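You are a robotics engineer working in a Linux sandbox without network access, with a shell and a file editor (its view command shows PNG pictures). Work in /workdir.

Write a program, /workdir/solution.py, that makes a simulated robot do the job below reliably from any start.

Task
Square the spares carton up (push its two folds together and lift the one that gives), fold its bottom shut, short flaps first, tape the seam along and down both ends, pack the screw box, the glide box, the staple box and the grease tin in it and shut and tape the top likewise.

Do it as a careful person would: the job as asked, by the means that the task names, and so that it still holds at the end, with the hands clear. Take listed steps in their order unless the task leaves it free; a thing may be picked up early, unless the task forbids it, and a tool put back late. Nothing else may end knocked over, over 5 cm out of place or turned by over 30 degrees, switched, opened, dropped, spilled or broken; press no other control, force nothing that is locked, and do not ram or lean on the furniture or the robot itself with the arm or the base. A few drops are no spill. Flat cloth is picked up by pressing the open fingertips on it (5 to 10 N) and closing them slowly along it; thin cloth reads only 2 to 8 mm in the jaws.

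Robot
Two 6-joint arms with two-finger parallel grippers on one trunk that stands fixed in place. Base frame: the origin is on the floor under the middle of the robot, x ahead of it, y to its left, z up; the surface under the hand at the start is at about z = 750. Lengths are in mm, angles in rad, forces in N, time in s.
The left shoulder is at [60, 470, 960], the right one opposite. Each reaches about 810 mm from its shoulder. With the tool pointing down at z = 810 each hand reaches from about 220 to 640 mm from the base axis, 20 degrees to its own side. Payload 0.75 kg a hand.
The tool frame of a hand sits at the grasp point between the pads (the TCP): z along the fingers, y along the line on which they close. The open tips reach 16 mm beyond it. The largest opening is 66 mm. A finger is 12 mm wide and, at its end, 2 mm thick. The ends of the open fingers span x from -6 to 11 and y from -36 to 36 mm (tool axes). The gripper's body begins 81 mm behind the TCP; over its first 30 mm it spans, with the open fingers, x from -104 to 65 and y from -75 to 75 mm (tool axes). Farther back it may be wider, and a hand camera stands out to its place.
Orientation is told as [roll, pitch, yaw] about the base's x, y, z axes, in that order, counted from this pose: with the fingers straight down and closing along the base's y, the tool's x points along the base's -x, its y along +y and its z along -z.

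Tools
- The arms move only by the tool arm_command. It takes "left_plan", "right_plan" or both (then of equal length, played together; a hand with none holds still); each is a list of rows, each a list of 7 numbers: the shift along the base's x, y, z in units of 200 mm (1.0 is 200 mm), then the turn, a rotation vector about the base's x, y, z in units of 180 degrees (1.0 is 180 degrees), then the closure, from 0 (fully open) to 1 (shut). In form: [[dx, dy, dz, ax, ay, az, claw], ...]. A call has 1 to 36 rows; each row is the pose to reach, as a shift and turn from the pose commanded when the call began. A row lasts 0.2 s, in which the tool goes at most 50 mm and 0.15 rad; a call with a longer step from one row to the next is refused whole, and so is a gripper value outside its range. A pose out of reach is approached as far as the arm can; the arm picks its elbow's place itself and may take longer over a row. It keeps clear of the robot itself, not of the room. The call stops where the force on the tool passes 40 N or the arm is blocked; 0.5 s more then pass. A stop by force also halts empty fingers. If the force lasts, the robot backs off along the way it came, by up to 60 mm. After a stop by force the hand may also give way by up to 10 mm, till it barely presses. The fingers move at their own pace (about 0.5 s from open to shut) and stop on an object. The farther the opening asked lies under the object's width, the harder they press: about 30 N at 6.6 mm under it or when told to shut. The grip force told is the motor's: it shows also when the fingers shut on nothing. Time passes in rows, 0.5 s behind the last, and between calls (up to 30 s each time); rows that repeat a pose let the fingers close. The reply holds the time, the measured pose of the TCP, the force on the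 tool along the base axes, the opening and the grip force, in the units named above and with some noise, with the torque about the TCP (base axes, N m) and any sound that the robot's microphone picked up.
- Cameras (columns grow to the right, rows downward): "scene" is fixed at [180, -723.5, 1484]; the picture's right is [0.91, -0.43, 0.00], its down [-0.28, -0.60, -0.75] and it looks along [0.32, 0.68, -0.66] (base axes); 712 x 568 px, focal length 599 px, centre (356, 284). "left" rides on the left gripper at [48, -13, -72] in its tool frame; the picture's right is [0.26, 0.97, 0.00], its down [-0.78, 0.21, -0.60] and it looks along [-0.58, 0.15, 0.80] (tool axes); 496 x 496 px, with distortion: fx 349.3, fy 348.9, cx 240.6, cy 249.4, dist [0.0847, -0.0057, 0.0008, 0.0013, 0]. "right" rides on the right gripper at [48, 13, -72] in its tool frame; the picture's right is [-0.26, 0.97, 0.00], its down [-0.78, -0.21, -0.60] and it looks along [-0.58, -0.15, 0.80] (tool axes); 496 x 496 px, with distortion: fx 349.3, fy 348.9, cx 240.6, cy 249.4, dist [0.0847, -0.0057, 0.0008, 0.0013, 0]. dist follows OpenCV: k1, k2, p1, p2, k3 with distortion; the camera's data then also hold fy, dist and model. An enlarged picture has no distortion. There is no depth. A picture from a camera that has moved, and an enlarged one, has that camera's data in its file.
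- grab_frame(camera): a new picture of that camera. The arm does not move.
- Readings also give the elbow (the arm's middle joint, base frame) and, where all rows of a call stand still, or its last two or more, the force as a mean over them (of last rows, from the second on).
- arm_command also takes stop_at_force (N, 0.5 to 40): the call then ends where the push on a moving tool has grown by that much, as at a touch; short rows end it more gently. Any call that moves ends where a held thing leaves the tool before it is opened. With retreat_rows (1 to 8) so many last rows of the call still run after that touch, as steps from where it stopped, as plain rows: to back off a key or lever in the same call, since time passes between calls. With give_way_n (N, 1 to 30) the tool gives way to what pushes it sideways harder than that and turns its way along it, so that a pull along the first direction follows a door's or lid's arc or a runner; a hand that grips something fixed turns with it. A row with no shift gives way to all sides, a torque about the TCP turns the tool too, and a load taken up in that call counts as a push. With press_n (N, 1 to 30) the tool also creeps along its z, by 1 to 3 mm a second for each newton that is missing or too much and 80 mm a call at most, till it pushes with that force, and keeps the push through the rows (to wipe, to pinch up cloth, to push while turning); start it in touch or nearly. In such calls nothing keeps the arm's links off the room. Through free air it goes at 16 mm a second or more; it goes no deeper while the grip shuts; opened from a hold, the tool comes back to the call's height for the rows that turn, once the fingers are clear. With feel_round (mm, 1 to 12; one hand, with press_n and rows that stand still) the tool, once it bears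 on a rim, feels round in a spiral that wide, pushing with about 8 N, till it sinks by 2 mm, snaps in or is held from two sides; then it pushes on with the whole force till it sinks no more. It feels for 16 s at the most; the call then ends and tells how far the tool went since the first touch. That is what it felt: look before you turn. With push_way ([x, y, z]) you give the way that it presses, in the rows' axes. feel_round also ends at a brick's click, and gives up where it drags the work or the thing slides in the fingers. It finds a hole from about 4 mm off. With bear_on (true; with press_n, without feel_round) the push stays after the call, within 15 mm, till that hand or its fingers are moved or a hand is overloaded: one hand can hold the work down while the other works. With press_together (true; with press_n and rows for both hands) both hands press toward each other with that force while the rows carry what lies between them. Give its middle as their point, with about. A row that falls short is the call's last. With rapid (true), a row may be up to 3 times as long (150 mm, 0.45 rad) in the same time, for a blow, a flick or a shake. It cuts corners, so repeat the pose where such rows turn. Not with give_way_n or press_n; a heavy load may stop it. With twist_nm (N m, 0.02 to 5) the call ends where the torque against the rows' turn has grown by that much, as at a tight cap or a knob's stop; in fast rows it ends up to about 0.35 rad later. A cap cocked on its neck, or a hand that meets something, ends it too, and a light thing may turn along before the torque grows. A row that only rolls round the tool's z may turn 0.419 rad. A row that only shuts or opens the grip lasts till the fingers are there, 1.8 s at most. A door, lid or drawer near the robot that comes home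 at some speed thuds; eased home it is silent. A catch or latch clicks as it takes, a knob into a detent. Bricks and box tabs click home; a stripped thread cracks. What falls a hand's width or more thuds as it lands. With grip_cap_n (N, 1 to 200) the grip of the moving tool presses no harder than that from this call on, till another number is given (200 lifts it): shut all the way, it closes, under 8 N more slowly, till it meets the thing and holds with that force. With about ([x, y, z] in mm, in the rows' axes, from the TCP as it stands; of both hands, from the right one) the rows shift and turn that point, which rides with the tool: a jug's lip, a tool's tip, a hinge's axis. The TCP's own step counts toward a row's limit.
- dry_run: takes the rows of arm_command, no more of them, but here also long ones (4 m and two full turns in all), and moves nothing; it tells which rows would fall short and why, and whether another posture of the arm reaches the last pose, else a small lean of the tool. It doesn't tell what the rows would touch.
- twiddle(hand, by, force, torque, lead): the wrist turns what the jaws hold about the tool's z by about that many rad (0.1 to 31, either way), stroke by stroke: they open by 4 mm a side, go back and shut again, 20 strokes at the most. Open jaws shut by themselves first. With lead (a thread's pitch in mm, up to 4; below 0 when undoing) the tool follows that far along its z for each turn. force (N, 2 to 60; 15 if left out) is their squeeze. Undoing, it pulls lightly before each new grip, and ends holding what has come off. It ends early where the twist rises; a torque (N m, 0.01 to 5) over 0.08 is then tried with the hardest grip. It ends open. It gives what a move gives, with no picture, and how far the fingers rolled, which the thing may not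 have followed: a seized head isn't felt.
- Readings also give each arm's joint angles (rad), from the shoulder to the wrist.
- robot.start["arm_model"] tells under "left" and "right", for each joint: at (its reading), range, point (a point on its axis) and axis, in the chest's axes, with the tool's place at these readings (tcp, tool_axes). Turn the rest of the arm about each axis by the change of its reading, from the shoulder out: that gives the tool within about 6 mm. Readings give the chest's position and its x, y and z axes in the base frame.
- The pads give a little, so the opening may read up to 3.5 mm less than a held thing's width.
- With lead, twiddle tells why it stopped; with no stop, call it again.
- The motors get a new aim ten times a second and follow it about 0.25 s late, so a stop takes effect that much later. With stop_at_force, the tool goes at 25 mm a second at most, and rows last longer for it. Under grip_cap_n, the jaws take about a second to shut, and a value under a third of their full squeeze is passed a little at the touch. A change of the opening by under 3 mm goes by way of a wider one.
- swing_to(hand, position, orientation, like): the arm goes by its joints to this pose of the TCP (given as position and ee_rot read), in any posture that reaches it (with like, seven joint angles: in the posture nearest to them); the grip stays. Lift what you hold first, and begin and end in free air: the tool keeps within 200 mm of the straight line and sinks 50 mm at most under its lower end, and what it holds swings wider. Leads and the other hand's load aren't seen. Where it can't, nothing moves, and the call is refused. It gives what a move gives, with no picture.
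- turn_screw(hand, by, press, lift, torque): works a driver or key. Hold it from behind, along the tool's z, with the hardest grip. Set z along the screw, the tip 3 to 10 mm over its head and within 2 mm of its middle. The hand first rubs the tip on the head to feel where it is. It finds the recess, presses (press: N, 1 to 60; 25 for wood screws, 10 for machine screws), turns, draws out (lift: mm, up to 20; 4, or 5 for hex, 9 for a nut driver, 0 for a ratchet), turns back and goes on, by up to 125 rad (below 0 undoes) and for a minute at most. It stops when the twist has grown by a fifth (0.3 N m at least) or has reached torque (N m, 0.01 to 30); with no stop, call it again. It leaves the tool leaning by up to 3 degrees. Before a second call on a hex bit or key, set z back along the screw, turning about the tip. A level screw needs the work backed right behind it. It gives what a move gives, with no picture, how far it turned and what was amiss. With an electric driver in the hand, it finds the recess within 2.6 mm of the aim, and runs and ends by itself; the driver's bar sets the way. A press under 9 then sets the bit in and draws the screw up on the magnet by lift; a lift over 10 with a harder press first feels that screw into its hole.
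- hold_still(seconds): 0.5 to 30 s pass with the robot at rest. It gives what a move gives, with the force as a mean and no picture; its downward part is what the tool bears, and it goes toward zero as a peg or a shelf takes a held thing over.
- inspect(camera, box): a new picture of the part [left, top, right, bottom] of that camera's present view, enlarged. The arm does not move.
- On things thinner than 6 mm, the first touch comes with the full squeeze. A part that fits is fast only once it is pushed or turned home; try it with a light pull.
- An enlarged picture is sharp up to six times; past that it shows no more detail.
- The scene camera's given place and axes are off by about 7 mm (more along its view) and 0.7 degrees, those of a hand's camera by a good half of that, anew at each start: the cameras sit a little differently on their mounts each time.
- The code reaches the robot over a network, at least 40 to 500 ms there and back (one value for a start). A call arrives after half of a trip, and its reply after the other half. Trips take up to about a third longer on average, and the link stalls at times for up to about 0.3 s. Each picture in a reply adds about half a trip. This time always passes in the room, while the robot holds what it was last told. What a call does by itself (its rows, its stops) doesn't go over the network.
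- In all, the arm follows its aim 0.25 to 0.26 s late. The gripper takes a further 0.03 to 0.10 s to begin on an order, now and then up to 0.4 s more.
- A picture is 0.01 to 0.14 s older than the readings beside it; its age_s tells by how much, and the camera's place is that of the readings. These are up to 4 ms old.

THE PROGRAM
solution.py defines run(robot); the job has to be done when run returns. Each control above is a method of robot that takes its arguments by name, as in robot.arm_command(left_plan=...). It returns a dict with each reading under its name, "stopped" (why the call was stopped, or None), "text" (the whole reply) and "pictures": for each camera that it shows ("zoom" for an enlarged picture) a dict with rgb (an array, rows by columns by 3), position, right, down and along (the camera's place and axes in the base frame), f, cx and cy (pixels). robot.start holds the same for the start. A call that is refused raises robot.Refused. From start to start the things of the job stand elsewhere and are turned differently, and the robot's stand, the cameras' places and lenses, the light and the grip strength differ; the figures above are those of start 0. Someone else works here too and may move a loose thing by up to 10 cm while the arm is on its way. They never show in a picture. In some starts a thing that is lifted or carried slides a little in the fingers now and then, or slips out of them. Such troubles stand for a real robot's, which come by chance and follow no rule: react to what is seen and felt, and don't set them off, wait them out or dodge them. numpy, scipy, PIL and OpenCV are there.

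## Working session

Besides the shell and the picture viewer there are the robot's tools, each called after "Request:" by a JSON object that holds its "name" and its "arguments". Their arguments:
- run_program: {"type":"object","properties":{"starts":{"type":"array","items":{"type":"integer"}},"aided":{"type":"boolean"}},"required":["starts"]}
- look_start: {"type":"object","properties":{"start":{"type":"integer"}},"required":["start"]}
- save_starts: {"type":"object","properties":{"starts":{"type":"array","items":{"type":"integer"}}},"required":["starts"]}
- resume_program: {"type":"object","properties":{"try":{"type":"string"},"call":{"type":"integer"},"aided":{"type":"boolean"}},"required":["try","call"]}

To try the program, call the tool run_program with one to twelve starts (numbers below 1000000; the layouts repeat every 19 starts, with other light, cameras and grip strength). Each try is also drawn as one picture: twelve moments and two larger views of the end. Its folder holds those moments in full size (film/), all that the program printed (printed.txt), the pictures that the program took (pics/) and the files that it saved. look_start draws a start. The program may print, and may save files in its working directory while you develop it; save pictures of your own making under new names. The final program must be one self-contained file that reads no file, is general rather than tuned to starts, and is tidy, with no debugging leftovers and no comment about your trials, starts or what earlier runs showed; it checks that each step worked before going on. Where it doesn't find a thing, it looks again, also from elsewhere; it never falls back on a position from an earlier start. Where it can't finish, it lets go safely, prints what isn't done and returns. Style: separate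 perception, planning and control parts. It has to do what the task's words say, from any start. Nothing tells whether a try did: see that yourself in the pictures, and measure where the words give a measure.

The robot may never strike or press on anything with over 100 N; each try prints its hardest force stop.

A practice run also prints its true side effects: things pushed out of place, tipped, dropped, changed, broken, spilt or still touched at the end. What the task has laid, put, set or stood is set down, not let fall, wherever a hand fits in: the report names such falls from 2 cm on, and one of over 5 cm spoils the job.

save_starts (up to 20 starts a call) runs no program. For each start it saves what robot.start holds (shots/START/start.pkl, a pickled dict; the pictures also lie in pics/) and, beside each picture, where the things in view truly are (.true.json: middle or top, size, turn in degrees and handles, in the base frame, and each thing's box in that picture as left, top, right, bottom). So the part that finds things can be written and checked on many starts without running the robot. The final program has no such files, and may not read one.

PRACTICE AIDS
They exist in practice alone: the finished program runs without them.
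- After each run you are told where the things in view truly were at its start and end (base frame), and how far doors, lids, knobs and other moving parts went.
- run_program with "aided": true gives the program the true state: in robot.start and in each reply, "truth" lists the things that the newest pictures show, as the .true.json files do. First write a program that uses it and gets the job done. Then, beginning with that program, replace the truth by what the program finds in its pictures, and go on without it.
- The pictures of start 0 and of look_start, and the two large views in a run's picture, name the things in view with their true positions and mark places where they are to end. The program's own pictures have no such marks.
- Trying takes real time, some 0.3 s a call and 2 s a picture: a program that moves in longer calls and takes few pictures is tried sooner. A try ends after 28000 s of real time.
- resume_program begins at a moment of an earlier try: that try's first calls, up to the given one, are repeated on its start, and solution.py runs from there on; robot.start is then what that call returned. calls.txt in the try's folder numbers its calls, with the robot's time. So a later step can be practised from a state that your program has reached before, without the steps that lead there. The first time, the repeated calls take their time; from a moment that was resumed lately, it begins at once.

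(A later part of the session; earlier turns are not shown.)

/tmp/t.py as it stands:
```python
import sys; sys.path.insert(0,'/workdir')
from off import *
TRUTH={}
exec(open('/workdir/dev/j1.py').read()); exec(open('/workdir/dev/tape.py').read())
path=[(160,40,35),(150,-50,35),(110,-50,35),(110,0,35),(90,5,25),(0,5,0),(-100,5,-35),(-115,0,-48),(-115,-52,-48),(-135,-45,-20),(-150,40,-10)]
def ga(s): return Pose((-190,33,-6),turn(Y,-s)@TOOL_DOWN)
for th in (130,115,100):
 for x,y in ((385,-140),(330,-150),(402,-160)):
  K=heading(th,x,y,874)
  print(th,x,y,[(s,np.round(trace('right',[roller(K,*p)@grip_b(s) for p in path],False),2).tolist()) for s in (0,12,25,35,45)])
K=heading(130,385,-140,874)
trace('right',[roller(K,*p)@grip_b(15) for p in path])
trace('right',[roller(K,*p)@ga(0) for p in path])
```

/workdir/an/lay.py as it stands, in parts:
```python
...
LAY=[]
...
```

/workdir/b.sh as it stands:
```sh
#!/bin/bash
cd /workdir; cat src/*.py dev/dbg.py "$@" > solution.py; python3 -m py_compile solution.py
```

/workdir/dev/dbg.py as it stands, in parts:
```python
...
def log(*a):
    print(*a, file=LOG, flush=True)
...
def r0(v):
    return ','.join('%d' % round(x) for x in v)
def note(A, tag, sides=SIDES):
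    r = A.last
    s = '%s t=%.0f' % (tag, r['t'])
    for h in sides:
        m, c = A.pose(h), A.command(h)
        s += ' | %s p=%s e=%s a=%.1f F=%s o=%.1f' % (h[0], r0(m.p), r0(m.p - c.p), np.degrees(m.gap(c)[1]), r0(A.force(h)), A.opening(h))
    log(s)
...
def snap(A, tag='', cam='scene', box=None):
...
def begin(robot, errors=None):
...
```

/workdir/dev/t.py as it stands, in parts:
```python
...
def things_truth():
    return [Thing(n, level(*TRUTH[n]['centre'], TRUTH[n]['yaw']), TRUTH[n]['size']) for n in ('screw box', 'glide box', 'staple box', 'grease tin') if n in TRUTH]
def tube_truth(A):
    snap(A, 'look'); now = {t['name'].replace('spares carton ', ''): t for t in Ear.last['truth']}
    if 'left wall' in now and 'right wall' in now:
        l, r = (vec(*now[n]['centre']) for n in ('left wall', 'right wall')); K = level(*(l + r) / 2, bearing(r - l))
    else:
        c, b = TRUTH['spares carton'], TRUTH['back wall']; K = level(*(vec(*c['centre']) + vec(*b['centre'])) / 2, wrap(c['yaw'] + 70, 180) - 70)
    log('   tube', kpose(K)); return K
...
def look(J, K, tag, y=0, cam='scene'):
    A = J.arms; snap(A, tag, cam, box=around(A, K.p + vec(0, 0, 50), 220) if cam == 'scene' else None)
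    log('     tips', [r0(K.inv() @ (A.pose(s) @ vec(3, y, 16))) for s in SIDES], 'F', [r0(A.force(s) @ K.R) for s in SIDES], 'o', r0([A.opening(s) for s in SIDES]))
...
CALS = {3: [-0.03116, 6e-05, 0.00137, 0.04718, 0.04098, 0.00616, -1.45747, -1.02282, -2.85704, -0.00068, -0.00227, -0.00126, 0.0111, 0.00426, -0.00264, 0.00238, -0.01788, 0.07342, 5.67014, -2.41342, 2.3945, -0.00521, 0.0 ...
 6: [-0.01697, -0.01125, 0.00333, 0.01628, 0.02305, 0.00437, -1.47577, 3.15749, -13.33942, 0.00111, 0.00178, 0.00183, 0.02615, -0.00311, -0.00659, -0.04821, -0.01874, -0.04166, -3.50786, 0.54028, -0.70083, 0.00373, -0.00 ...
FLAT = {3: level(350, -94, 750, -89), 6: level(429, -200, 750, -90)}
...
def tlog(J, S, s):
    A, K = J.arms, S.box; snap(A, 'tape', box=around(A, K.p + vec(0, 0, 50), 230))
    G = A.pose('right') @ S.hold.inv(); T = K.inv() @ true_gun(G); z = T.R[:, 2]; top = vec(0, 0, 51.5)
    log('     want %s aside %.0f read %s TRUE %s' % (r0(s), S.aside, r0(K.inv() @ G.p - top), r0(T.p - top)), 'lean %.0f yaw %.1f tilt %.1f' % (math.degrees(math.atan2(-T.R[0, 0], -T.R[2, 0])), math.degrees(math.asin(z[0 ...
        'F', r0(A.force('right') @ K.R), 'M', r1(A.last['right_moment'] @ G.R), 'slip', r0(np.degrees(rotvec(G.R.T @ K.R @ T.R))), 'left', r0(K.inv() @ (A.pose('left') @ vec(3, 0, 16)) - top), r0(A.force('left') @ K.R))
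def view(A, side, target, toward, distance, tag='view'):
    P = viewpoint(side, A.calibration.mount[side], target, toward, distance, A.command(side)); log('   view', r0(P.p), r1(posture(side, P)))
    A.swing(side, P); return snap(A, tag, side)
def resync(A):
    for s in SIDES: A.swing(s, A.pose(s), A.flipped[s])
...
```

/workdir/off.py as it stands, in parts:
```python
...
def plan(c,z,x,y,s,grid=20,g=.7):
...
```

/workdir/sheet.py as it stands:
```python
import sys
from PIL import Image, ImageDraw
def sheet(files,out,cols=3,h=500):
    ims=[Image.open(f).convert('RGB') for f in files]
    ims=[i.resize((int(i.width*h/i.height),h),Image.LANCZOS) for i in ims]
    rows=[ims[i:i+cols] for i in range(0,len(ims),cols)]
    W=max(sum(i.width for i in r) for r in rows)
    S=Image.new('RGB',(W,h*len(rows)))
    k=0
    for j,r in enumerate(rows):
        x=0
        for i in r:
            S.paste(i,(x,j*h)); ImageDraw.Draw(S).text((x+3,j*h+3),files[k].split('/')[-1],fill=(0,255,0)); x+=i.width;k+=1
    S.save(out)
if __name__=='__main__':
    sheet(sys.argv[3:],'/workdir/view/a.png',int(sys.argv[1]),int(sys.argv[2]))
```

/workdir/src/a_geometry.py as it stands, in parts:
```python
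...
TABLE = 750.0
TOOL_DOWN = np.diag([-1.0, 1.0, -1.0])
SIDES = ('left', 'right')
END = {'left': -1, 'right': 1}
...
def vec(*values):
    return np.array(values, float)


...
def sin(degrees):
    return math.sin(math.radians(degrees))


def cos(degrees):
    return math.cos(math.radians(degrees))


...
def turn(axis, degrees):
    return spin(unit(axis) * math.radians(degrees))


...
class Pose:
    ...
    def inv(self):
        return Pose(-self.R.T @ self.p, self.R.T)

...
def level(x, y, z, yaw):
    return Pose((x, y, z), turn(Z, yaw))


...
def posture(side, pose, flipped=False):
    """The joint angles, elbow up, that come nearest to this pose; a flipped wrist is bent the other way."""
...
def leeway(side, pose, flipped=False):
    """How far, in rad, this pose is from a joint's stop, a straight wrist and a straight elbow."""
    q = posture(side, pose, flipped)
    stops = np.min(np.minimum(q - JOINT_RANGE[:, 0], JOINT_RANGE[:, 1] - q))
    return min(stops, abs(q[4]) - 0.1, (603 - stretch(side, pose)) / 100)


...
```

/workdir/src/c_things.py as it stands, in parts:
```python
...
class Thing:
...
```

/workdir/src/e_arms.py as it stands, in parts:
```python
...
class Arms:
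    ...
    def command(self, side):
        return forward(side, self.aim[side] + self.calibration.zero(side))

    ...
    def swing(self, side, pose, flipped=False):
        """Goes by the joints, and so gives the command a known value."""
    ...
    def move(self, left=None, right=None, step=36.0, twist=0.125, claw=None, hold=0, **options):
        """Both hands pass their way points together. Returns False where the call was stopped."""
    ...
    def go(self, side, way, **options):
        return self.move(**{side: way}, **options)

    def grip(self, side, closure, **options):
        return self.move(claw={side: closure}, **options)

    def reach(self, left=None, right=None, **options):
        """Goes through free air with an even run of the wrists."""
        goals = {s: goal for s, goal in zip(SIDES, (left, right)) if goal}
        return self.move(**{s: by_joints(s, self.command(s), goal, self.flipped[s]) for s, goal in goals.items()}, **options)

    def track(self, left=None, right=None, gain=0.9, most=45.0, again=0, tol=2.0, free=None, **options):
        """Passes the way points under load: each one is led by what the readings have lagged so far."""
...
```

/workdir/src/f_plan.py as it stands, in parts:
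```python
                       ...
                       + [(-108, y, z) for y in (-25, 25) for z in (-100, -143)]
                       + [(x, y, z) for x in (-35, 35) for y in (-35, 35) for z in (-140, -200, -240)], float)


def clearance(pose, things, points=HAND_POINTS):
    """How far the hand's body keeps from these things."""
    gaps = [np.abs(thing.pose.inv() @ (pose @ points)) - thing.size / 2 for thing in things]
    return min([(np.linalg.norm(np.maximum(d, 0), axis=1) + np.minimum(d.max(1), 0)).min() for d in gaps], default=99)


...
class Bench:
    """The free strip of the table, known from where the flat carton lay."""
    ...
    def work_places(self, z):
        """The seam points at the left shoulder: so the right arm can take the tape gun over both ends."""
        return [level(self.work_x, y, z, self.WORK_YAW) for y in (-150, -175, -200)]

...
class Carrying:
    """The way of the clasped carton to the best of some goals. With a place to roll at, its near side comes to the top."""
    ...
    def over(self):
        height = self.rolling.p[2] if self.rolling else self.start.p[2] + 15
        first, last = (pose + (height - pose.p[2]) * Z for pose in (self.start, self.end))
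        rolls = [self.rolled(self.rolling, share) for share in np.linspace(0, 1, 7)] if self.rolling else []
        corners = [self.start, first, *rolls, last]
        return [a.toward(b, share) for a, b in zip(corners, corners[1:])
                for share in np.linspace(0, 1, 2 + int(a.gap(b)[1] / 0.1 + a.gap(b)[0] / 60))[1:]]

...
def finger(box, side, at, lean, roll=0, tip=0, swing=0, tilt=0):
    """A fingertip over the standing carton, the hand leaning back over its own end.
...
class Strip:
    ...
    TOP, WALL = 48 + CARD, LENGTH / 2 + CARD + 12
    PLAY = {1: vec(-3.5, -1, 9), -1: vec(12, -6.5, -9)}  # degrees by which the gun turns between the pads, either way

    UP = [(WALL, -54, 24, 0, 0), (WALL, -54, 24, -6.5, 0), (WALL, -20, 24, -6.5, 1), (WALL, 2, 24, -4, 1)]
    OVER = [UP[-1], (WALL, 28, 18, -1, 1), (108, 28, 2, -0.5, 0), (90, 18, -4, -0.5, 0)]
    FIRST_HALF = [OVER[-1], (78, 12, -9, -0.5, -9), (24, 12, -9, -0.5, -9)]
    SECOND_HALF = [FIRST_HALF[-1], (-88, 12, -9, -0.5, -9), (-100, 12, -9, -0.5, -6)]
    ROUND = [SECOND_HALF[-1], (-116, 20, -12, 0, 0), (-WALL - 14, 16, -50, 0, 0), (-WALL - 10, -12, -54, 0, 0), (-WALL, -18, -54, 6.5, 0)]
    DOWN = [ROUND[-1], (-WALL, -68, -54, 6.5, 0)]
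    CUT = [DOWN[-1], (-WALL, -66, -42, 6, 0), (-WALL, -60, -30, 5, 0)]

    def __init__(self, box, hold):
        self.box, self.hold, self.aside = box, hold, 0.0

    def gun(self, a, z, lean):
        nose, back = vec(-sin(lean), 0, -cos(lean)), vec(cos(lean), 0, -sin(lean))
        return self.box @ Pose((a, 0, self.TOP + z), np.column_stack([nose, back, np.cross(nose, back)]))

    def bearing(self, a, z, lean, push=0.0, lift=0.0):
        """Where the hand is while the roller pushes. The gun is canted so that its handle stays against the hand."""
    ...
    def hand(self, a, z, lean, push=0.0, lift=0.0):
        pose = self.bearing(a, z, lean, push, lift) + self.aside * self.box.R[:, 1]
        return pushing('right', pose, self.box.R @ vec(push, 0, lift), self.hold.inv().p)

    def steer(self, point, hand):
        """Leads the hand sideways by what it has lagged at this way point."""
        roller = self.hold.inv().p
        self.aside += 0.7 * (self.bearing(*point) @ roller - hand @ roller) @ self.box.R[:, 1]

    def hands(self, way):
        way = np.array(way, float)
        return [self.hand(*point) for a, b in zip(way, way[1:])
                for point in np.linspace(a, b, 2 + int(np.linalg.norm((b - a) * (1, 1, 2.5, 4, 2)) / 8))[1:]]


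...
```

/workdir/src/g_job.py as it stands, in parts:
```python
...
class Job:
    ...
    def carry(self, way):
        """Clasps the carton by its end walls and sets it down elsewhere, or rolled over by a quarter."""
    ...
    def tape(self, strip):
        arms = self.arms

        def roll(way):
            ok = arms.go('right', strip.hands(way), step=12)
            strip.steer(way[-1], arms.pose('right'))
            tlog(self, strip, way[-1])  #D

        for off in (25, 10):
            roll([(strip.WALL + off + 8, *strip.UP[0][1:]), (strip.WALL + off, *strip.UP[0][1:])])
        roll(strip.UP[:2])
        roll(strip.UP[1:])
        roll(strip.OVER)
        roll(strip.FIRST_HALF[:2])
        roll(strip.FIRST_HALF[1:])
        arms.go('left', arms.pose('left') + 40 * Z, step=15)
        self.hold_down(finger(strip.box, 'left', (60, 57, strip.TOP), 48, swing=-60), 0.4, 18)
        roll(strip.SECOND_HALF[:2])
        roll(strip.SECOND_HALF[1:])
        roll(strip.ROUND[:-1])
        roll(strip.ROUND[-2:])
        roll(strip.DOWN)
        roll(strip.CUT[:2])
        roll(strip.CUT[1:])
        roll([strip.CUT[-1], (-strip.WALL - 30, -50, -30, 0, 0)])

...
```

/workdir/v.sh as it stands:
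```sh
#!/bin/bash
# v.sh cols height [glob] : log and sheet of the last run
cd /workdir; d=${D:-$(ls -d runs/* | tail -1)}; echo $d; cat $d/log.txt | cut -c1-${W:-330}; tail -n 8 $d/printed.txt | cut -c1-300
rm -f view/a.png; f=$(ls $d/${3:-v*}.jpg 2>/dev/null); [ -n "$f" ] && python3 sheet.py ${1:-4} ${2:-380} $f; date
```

View /workdir/view/a.png

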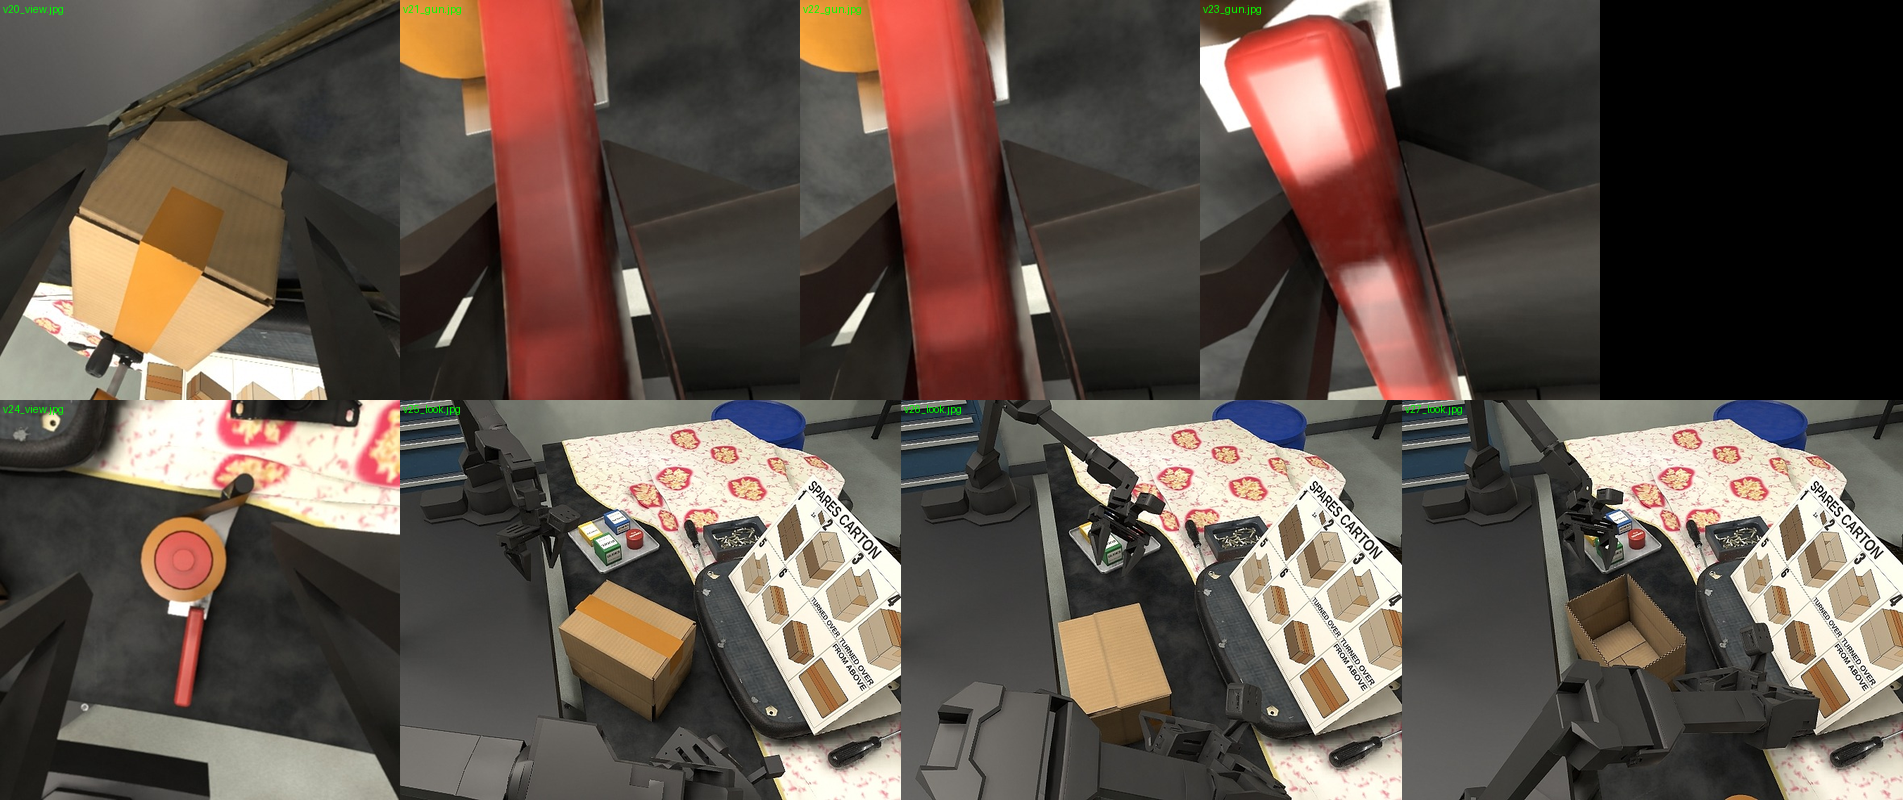

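```bash
cd /workdir
python3 - <<'E'
s=open('src/f_plan.py').read()
s=s.replace("self.box, self.hold, self.aside = box, hold, 0.0","self.box, self.hold, self.lead = box, hold, np.zeros(3)")
s=s.replace("+ self.aside * self.box.R[:, 1]","+ self.box.R @ self.lead")
a=s.index('    def steer('); b=s.index('    def hands(self, way)')
s=s[:a]+'''    def steer(self, point, hand):
        """Leads the hand by what it has lagged at this way point, but for the way in which the roller presses."""
        roller = self.hold.inv().p
        lag = (self.bearing(*point) @ roller - hand @ roller) @ self.box.R
        self.lead = np.clip(self.lead + 0.7 * lag * (abs(point[3]) < 3, 1, abs(point[4]) < 3), -25, 25)

'''+s[b:]
s=s.replace("DOWN = [ROUND[-1], (-WALL, -68, -54, 6.5, 0)]","DOWN = [ROUND[-1], (-WALL, -36, -54, 6.5, 0), (-WALL, -64, -54, 6.5, 0)]")
s=s.replace("CUT = [DOWN[-1], (-WALL, -66, -42, 6, 0), (-WALL, -60, -30, 5, 0)]","CUT = [DOWN[-1], (-WALL, -64, -42, 6, 0), (-WALL, -54, -32, 5, 0)]")
s=s.rstrip()+'''


def inside_long_flap(box, side, angle):
    """The shut hand where it bends its long flap outward by this angle."""
    return finger(box, side, (-END[side] * 20, 72 + 60 * sin(angle), 48 + 60 * cos(angle)), 35)


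def item_grip(item, slant=0):
    """The hand on the item's top, in the item's frame: the jaws close across it, the hand leans back along it."""
    return Pose((0, 0, item.size[2] / 2 - 1), turn(Y, slant) @ turn(Z, 180) @ TOOL_DOWN)


class Packing:
    """The left hand brings an item to the stand between the arms, and the right one from there into the carton.

    The items make two stacks, which leave the right end free for its short flap to be bent in."""

    STAND = 831.0
    PLACES = {'glide box': (-70, 7.5, 15), 'screw box': (12, 6, 3), 'staple box': (-65, 62.5, 15), 'grease tin': (5, 41, 3)}

    def __init__(self, item):
        self.item = item
        self.along, self.floor, slant = self.PLACES[item.name]
        self.hold = item_grip(item, slant)
        self.on_stand = level(125, 0, self.STAND + item.size[2] / 2, -90)

    def pick(self, others):
        """The item's pose, turned to suit the left arm, and that hand's hold on it."""
        yaws = range(0, 360, 15) if self.item.name == 'grease tin' else (0, 180)
        costs = {}
        for yaw in yaws:
            for slant in (0, 12, -12, 24, -24):
                pose, hold = self.item.pose @ level(0, 0, 0, yaw), item_grip(self.item, slant)
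                hands = [pose @ hold, pose @ hold + 60 * Z, self.left_on_stand() @ hold]
                costs[pose, hold] = (0.3 * abs(slant) + 3 * abs(posture('left', hands[0])[5])
                                     + sum(200 * max(0, 0.25 - leeway('left', hand)) for hand in hands)
                                     + max(0, 15 - clearance(hands[0], others)) + 3 * max(0, 8 - clearance(hands[0], others, FINGER_POINTS)))
        return min(costs, key=costs.get)

    def left_on_stand(self):
        return self.on_stand @ level(0, 0, 0, 180)

    def in_carton(self, box):
        return level(*(box @ vec(self.along, 0, 0))[:2], TABLE + self.floor + self.item.size[2] / 2, box.yaw)


'''
s=s.replace('''def clearance(pose''','''FINGER_POINTS = np.array([(x, y, z) for x in (-6, 11) for y, z in ((-36, 16), (36, 16), (-42, -10), (42, -10))], float)


def clearance(pose''').replace('''for z in (-140, -200, -240)], float)


FINGER''','''for z in (-140, -200, -240)], float)
FINGER''')
open('src/f_plan.py','w').write(s)
s=open('src/g_job.py').read()
s=s.replace("        roll(strip.DOWN)\n","        roll(strip.DOWN[:2])\n        roll(strip.DOWN[1:])\n")
s=s.rstrip()+'''

    def splay_long_flaps(self, box):
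        """Bends both long flaps outward, so that the hand fits between them."""
        arms = self.arms
        for side in SIDES:
            arms.swing(side, inside_long_flap(box, side, -16) + 90 * Z)
        arms.move(claw={'left': 1, 'right': 1})
        arms.track(*([inside_long_flap(box, side, -16) + rise * Z for rise in (35, 0)] for side in SIDES))
        look(self, box, 'in')  #D
        arms.move(*([inside_long_flap(box, side, angle) for angle in range(-8, 57, 8)] for side in SIDES), step=10, hold=1)
        look(self, box, 'out')  #D
        arms.move(*([inside_long_flap(box, side, 20), inside_long_flap(box, side, 0) + 110 * Z] for side in SIDES), step=20)

    def take(self, side, hand):
        arms = self.arms
        arms.reach(**{side: hand + 90 * Z}, claw={side: 0})
        arms.track(**{side: [hand + 45 * Z, hand + 24 * Z]}, again=1, tol=1.5, step=20)
        arms.track(**{side: hand}, step=12)
        note(arms, 'take', [side])  #D
        arms.grip(side, 1, hold=2)
        arms.go(side, hand + 90 * Z, step=20)
        note(arms, 'taken', [side])  #D

    def set_down(self, side, way):
        arms = self.arms
        arms.track(**{side: way[:-1]}, step=20)
        arms.go(side, arms.command(side) + (way[-1].p - way[-2].p) - 1.0 * Z, step=6, hold=1)
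        note(arms, 'set', [side])  #D
        arms.grip(side, 0, hold=1)

    def fetch(self, plan, others):
        arms = self.arms
        pose, hold = plan.pick(others)
        self.take('left', pose @ hold)
        there = plan.left_on_stand() @ hold
        arms.go('left', arms.command('left') + (960 - arms.command('left').p[2]) * Z)
        arms.reach(left=there + 90 * Z)
        self.set_down('left', [there + 40 * Z, there + 10 * Z, there])
        arms.go('left', [there + 60 * Z, there + vec(100, 250, 130)])

    def stow(self, plan, box):
        arms = self.arms
        self.take('right', plan.on_stand @ plan.hold)
        there, room = plan.in_carton(box) @ plan.hold, 14 * box.R[:, 0]
        arms.go('right', arms.command('right') + (1020 - arms.command('right').p[2]) * Z)
        arms.reach(right=there + room + (1020 - there.p[2]) * Z)
        self.set_down('right', [there + room + (985 - there.p[2]) * Z, there + room + (930 - there.p[2]) * Z, there + room + 40 * Z, there + 12 * Z, there])
        look(self, box, 'stowed')  #D
        arms.go('right', [there + 30 * Z, there + room + (1020 - there.p[2]) * Z], step=25)


'''
open('src/g_job.py','w').write(s)
s=open('dev/t.py').read()
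s=s.replace("aside %.0f read","lead %s read").replace("S.aside","r0(S.lead)")
s+='''def item_truth(n):
    t = TRUTH[n]; size, yaw = list(t['size']), t['yaw']
    if size[1] > size[0]: size, yaw = [size[1], size[0], size[2]], yaw + 90
    return Thing(n, level(*t['centre'], yaw), size)
'''
open('dev/t.py','w').write(s)
E
cp dev/x1.py dev/x_tape.py; cat > dev/x1.py <<'E'
def run(robot):
    A = begin(robot, CALS[3]); J = Job(A, None); resync(A)
    B = Bench(FLAT[3]); K = tube_truth(A); K.p[2] = 799
    J.carry(Carrying(K, B.work_places(799), things_truth())); K = tube_truth(A)
    J.splay_long_flaps(K); K = tube_truth(A)
    view(A, 'left', vec(384, 304, 780), -Z, 330)
    left = {n: item_truth(n) for n in Packing.PLACES}; log({n: t.size for n, t in left.items()})
    for n in Packing.PLACES:
        P = Packing(left.pop(n)); J.fetch(P, list(left.values())); snap(A, 'stand'); log(TRUTH[n]['centre'], TRUTH[n]['yaw'])
        J.stow(P, K); K = tube_truth(A); log(n, r0(K.inv() @ vec(*TRUTH[n]['centre'])), TRUTH[n]['yaw'], TRUTH[n]['tilt'])
    view(A, 'right', K.p, -Z, 330)
E
./b.sh dev/t.py dev/x1.py && echo built; tail -1 runs/065*/calls.txt; python3 - <<'E'
exec(open('an/lay.py').read().split("if __name__")[0]); TRUTH={}; exec(open('dev/t.py').read())
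for n,T in enumerate(LAY):
    TRUTH.update(T); items={k:item_truth(k) for k in Packing.PLACES}; out=[]
    B=Bench(level(*T['spares carton']['centre'],-90))
    for k in Packing.PLACES:
        P=Packing(items.pop(k)); pose,hold=P.pick(list(items.values())); h=pose@hold
        out.append('%.2f %.0f %.0f s%.0f|'%(leeway('left',h),clearance(h,items.values()),clearance(h,items.values(),FINGER_POINTS),math.degrees(math.asin(hold.R[0,2]))))
    K=B.work_places(799)
    print(n,*out,[round(min(leeway(s,inside_long_flap(k,s,a)+r*Z) for a,r in ((-16,90),(-16,0),(56,0)) ),2).item() for k in K for s in SIDES] if n in (3,6) else '')
for k in Packing.PLACES:
    P=Packing(item_truth(k)); print(k,posture('right',P.on_stand@P.hold),posture('left',P.left_on_stand()@item_grip(P.item)),[round(leeway('right',P.in_carton(level(x,y,799,-50))@P.hold+r*Z),2).item() for x in (330,402) for y in (-150,-200) for r in (0,200)])
E
```

```text
built
212 397.3 s grab_frame
0 0.70 92 30 s0| 0.49 67 31 s0| 0.52 72 69 s0| 0.69 99 99 s0| 
1 0.60 92 30 s0| 0.67 67 32 s0| 0.52 73 69 s0| 0.66 99 99 s0| 
2 0.74 92 30 s0| 0.58 67 31 s0| 0.66 73 69 s0| 0.54 99 99 s0| 
3 0.69 92 30 s0| 0.61 84 32 s0| 0.46 78 74 s0| 0.68 99 99 s0| [0.36, 0.82, 0.15, 0.78, -0.06, 0.74]
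4 0.67 92 30 s0| 0.69 67 32 s0| 0.52 73 70 s0| 0.62 99 99 s0| 
5 0.74 92 30 s0| 0.65 84 32 s0| 0.57 78 74 s0| 0.56 99 99 s0| 
6 0.54 92 30 s0| 0.43 84 31 s0| 0.64 78 75 s0| 0.24 99 99 s0| [0.06, 0.71, -0.14, 0.69, -0.35, 0.67]
7 0.73 92 30 s0| 0.64 67 32 s0| 0.48 72 70 s0| 0.62 99 99 s0| 
8 0.70 92 30 s0| 0.44 67 31 s0| 0.63 73 69 s0| 0.61 99 99 s0| 
9 0.44 92 30 s0| 0.53 67 32 s0| 0.47 72 68 s0| 0.41 99 99 s0| 
10 0.59 92 30 s0| 0.58 67 31 s0| 0.65 73 69 s0| 0.45 99 99 s0| 
11 0.61 92 30 s0| 0.59 67 31 s0| 0.65 73 69 s0| 0.71 99 99 s0| 
12 0.75 92 30 s0| 0.58 66 32 s0| 0.67 72 70 s0| 0.54 99 99 s0| 
13 0.60 92 30 s0| 0.60 67 31 s0| 0.68 72 69 s0| 0.67 99 99 s0| 
14 0.55 92 30 s0| 0.43 67 31 s0| 0.52 72 69 s0| 0.38 99 99 s0| 
15 0.72 92 30 s0| 0.59 84 31 s0| 0.48 78 74 s0| 0.67 99 99 s0| 
16 0.74 92 30 s0| 0.67 67 32 s0| 0.56 73 69 s0| 0.58 99 99 s0| 
17 0.52 92 30 s0| 0.61 84 32 s0| 0.66 78 74 s0| 0.65 99 99 s0| 
18 0.56 92 30 s0| 0.67 67 31 s0| 0.60 73 69 s0| 0.63 99 99 s0| 
glide box [ 1.42  0.35  1.71  0.05  0.82 -0.19] [ 1.43  0.5   1.45 -0.    1.19 -0.14] [0.73, 0.8, 0.69, 0.82, 0.61, 0.69, 0.7, 0.73]
screw box [ 1.43  0.49  1.53  0.01  1.06 -0.14] [ 1.43  0.52  1.48 -0.    1.14 -0.14] [0.71, 0.81, 0.65, 0.84, 0.59, 0.71, 0.67, 0.77]
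staple box [ 1.42  0.4   1.75  0.06  0.74 -0.19] [ 1.43  0.53  1.48 -0.    1.12 -0.14] [0.79, 0.71, 0.77, 0.73, 0.66, 0.59, 0.75, 0.64]
grease tin [ 1.43  0.49  1.53  0.01  1.08 -0.14] [ 1.43  0.52  1.47 -0.    1.15 -0.14] [0.8, 0.68, 0.76, 0.72, 0.66, 0.58, 0.75, 0.64]
```

```bash
cd /workdir; sed -i 's/(-END\[side\] \* 20, 72 + 60/(-END[side] * 40, 72 + 60/' src/f_plan.py; ./b.sh dev/t.py dev/x1.py && echo built
```

```text
built
```

Request:
{"name": "resume_program", "arguments": {"try": "065_start3", "call": 212, "aided": true}}

```text
start 3: the program ran to its end; ended at 644 s after 157 calls; force stops 0; side effects: none; picture: runs/066_start3/film.png
truly, at the start (base frame, mm): spares carton middle [350.0, -94.0, 752.0], turned -89.0 degrees; screw box middle [411.0, 369.0, 771.0], turned -161.0 degrees; spares carton inside top [308.0, -95.0, 828.0], turned -89.0 degrees; glide box middle [358.0, 240.0, 781.0], turned -161.0 degrees; staple box middle [324.0, 336.0, 768.0], turned -161.0 degrees; grease tin middle [445.0, 270.0, 774.0], turned -161.0 degrees; spares carton left bottom flap middle [267.0, -61.0, 758.0], turned to 0.0 degrees (shut 90.0, open 0.0); spares carton left wall middle [349.0, -59.0, 758.0], turned to 2.0 degrees (shut 90.0, open 0.0); spares carton front bottom flap middle [264.0, -96.0, 752.0], turned to 0.0 degrees (shut 90.0, open 0.0); picking tray middle [384.0, 304.0, 757.0], turned -161.0 degrees; spares carton left top flap middle [431.0, -57.0, 758.0], turned to 0.0 degrees (shut 90.0, open 0.0); spares carton front top flap middle [436.0, -92.0, 752.0], turned to 0.0 degrees (shut 90.0, open 0.0); spares carton back bottom flap middle [268.0, -246.0, 761.0], turned to 0.0 degrees (shut 90.0, open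 0.0); spares carton back wall middle [354.0, -244.0, 761.0], turned to 178.0 degrees (shut 90.0, open 0.0); spares carton right bottom flap middle [272.0, -281.0, 754.0], turned to -0.0 degrees (shut 90.0, open 0.0); spares carton right wall middle [355.0, -279.0, 754.0], turned to 2.0 degrees (shut 90.0, open 0.0)
truly, at the end (base frame, mm): spares carton middle [401.0, -99.0, 800.0], turned -69.0 degrees; screw box middle [331.0, -134.0, 773.0], turned -159.0 degrees; spares carton inside top [330.0, -126.0, 758.0], turned -69.0 degrees; glide box middle [304.0, -61.0, 785.0], turned -160.0 degrees; staple box middle [303.0, -66.0, 826.0], turned -160.0 degrees; grease tin middle [330.0, -126.0, 810.0], turned 156.0 degrees; spares carton front top flap middle [410.0, -95.0, 885.0], turned to -13.8 degrees (shut 90.0, open 0.0); spares carton back top flap middle [246.0, -161.0, 884.0], turned to -21.1 degrees (shut 90.0, open 0.0); spares carton right top flap middle [370.0, -232.0, 882.0], turned to -0.0 degrees (shut 90.0, open 0.0); spares carton left top flap middle [290.0, -23.0, 882.0], turned to 0.5 degrees (shut 90.0, open 0.0); spares carton back wall middle [259.0, -156.0, 800.0], turned to 90.9 degrees (shut 90.0, open 0.0); spares carton right wall middle [370.0, -232.0, 800.0], turned to 89.1 degrees (shut 90.0, open 0.0); spares carton left wall middle [290.0, -23.0, 800.0], turned to 89.1 degrees (shut 90.0, open 0.0); spares carton back bottom flap middle [294.0, -142.0, 752.0], turned to 90.1 degrees (shut 90.0, open 0.0); spares carton front bottom flap middle [366.0, -112.0, 752.0], turned to 90.2 degrees (shut 90.0, open 0.0); spares carton right bottom flap middle [356.0, -196.0, 756.0], turned to 89.9 degrees (shut 90.0, open 0.0)
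truly, parts that move: spares carton left bottom flap turns from 90 (shut) to 0 (open) degrees: 0 at the start, 0 to 90.8 on the way, 89.9 at the end; spares carton left wall turns from 90 (shut) to 0 (open) degrees: 2 at the start, 2 to 89.1 on the way, 89.1 at the end; spares carton front bottom flap turns from 90 (shut) to 0 (open) degrees: 0 at the start, 0 to 90.4 on the way, 90.2 at the end; spares carton left top flap turns from 90 (shut) to 0 (open) degrees: 0 at the start, 0 to 0.5 on the way, 0.5 at the end; spares carton front top flap turns from 90 (shut) to 0 (open) degrees: 0 at the start, -32.4 to 0.9 on the way, -13.8 at the end; spares carton back bottom flap turns from 90 (shut) to 0 (open) degrees: 0 at the start, 0 to 90.4 on the way, 90.1 at the end; spares carton back wall turns from 90 (shut) to 0 (open) degrees: 178 at the start, 90.8 to 178 on the way, 90.9 at the end; spares carton right bottom flap turns from 90 (shut) to 0 (open) degrees: -0 at the start, -0 to 90.8 on the way, 89.9 at the end
```

```bash
cd /workdir; W=170 ./v.sh 6 270 | cut -c1-170
```

```text
runs/066_start3
  snap 1 look bbf=90 fbf=90 lbf=90 lw=89 | ton 401,-115,800 y-71 t90 | gun 408,-536,779 y0 t0
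   tube 329,-142,800 yaw -71
      ! out of reach
      ! out of reach
    near t=408 ['-144,0,45', '135,-1,25'] ['-8,1,5', '1,0,4']
      ! out of reach
    pressed t=409 ['-142,1,45', '132,-1,22'] ['-8,0,5', '2,0,4']
      ! out of reach
      ! out of reach
    down t=411 ['-129,47,47', '92,-24,30'] ['-7,4,6', '-4,-6,4']
      ! out of reach
  snap 2 look bbf=90 fbf=90 lbf=90 lw=89 | ton 399,-98,800 y-66 t90
   tube 329,-130,800 yaw -66
  snap 3 in bbf=90 fbf=90 lbf=90 lw=89 | ton 399,-98,800 y-66 t90
     tips ['-41,55,106', '-40,-56,104'] F ['2,0,3', '0,1,4'] o 0,0
  snap 4 out bbf=90 btf=-46 fbf=90 ftf=-32 lbf=90 lw=89 | ton 396,-107,800 y-68 t90
     tips ['-32,94,88', '-38,-114,88'] F ['-8,-6,8', '1,5,10'] o 0,0
  snap 5 look bbf=90 btf=-21 fbf=90 ftf=-14 lbf=90 lw=89 rbf=90 | ton 401,-99,800 y-69 t90
   tube 330,-128,800 yaw -69
   view 384,306,1022 [0.7, 0.3, 1.5, -0.5, 1.8, -1.1]
  snap 6 view bbf=90 btf=-21 ftf=-14 lbf=90 lw=89 | ton 401,-99,800 y-69 t90
{'glide box': array([70., 52., 55.]), 'screw box': array([75., 50., 35.]), 'staple box': array([80., 45., 28.]), 'grease tin': array([52., 52., 40.])}
take t=442 | l p=359,239,807 e=-1,-1,0 a=0.4 F=1,-2,4 o=65.6
taken t=445 | l p=359,239,894 e=1,-1,-3 a=0.3 F=1,-1,-8 o=51.6
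set t=453 | l p=125,-1,889 e=-1,1,2 a=0.5 F=0,-2,10 o=51.5
  snap 7 stand bbf=90 btf=-21 ftf=-14 lbf=90 lw=89 | ton 401,-99,800 y-69 t90
[127.0, 5.0, 860.0] 179.0
take t=465 | r p=124,1,885 e=-3,-2,-3 a=1.0 F=0,2,4 o=66.1
taken t=468 | r p=124,0,973 e=-1,0,-2 a=0.5 F=0,2,-7 o=51.6
set t=480 | r p=305,-63,810 e=0,-3,-4 a=0.6 F=0,1,3 o=51.6
  snap 8 stowed bbf=90 btf=-21 fbf=90 ftf=-14 lbf=90 lw=89 rbf=90 | ton 401,-99,800 y-69 t90
     tips ['-397,36,198', '-70,0,-7'] F ['3,1,0', '1,-2,3'] o 66,66
  snap 9 look bbf=90 btf=-21 fbf=90 ftf=-14 lbf=90 lw=89 | ton 401,-99,800 y-69 t90
   tube 330,-128,800 yaw -69
glide box -71,-1,-15 -160.0 0
take t=492 | l p=412,369,788 e=0,1,0 a=0.8 F=2,0,4 o=65.9
taken t=495 | l p=409,368,873 e=-2,-1,-4 a=0.5 F=1,0,-11 o=50.0
set t=506 | l p=125,1,865 e=-1,1,-4 a=0.8 F=0,-2,3 o=50.0
  snap 10 stand bbf=90 btf=-21 fbf=90 ftf=-14 lbf=90 lw=89 | ton 401,-99,800 y-69 t90
[127.0, 8.0, 850.0] 180.0
take t=519 | r p=124,-1,865 e=-1,-2,-1 a=0.6 F=0,1,4 o=66.0
taken t=522 | r p=126,1,950 e=1,1,-5 a=0.2 F=-1,3,-10 o=49.4
set t=534 | r p=334,-141,789 e=-2,-3,-4 a=1.1 F=-2,-3,3 o=49.4
  snap 11 stowed bbf=90 btf=-21 fbf=90 ftf=-14 lbf=90 lw=89 rbf=90 | ton 401,-99,800 y-69 t90
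     tips ['-396,37,178', '15,0,-28'] F ['3,0,-1', '-1,1,3'] o 66,66
  snap 12 look bbf=90 btf=-21 fbf=90 ftf=-14 lw=89 rbf=90 | ton 401,-99,800 y-69 t90
   tube 330,-128,800 yaw -69
screw box 6,-1,-27 -159.0 3
take t=546 | l p=324,336,780 e=-2,-1,0 a=0.6 F=1,-2,4 o=65.5
taken t=550 | l p=323,337,868 e=-1,1,-3 a=0.3 F=1,0,-9 o=44.7
set t=558 | l p=126,0,860 e=0,1,-1 a=0.8 F=0,-3,11 o=44.7
  snap 13 stand bbf=90 btf=-21 fbf=90 ftf=-14 lw=89 rbf=90 | ton 401,-99,800 y-69 t90
[128.0, 6.0, 847.0] 179.0
take t=571 | r p=125,2,860 e=0,-1,-2 a=0.6 F=0,2,4 o=65.6
taken t=574 | r p=125,0,945 e=0,0,-3 a=0.1 F=1,2,-8 o=44.4
set t=585 | r p=304,-68,838 e=-2,-3,-4 a=1.0 F=0,-1,3 o=44.4
  snap 14 stowed bbf=90 btf=-21 fbf=90 ftf=-14 lbf=90 lw=89 rbf=90 | ton 401,-99,800 y-69 t90
     tips ['-396,38,171', '-66,-2,21'] F ['3,1,-1', '-1,3,2'] o 66,66
  snap 15 look bbf=90 btf=-21 fbf=90 ftf=-14 lbf=90 lw=89 | ton 401,-99,800 y-69 t90
   tube 330,-128,800 yaw -69
staple box -67,-3,26 -160.0 0
take t=598 | l p=444,270,793 e=-2,0,-2 a=0.4 F=2,-1,4 o=65.7
taken t=602 | l p=445,269,880 e=0,-1,-3 a=0.2 F=1,0,-8 o=50.1
set t=610 | l p=125,0,870 e=0,2,0 a=0.6 F=1,-7,12 o=50.1
  snap 16 stand bbf=90 btf=-21 fbf=90 ftf=-14 lbf=90 lw=89 | ton 401,-99,800 y-69 t90
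[127.0, 7.0, 853.0] 135.0
take t=622 | r p=125,-1,870 e=-1,-1,-1 a=0.8 F=0,2,4 o=65.8
taken t=626 | r p=126,2,958 e=1,2,-2 a=0.4 F=0,2,-7 o=48.8
set t=637 | r p=333,-131,828 e=-1,-1,-2 a=0.7 F=1,1,3 o=48.9
  snap 17 stowed bbf=90 btf=-21 fbf=90 ftf=-14 lbf=90 lw=89 rbf=90 | ton 401,-99,800 y-69 t90
     tips ['-394,36,182', '8,1,12'] F ['3,1,-1', '-1,1,4'] o 66,66
  snap 18 look bbf=90 btf=-21 fbf=90 ftf=-14 lw=89 rbf=90 | ton 401,-99,800 y-69 t90
   tube 330,-128,800 yaw -69
grease tin -1,1,10 156.0 3
   view 332,-129,1042 [1.2, 0.3, 1.4, -0.6, 1.6, -1.7]
  snap 19 view bbf=90 btf=-21 fbf=90 ftf=-14 lw=89 rbf=90 | ton 401,-99,800 y-69 t90
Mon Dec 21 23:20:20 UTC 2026
```

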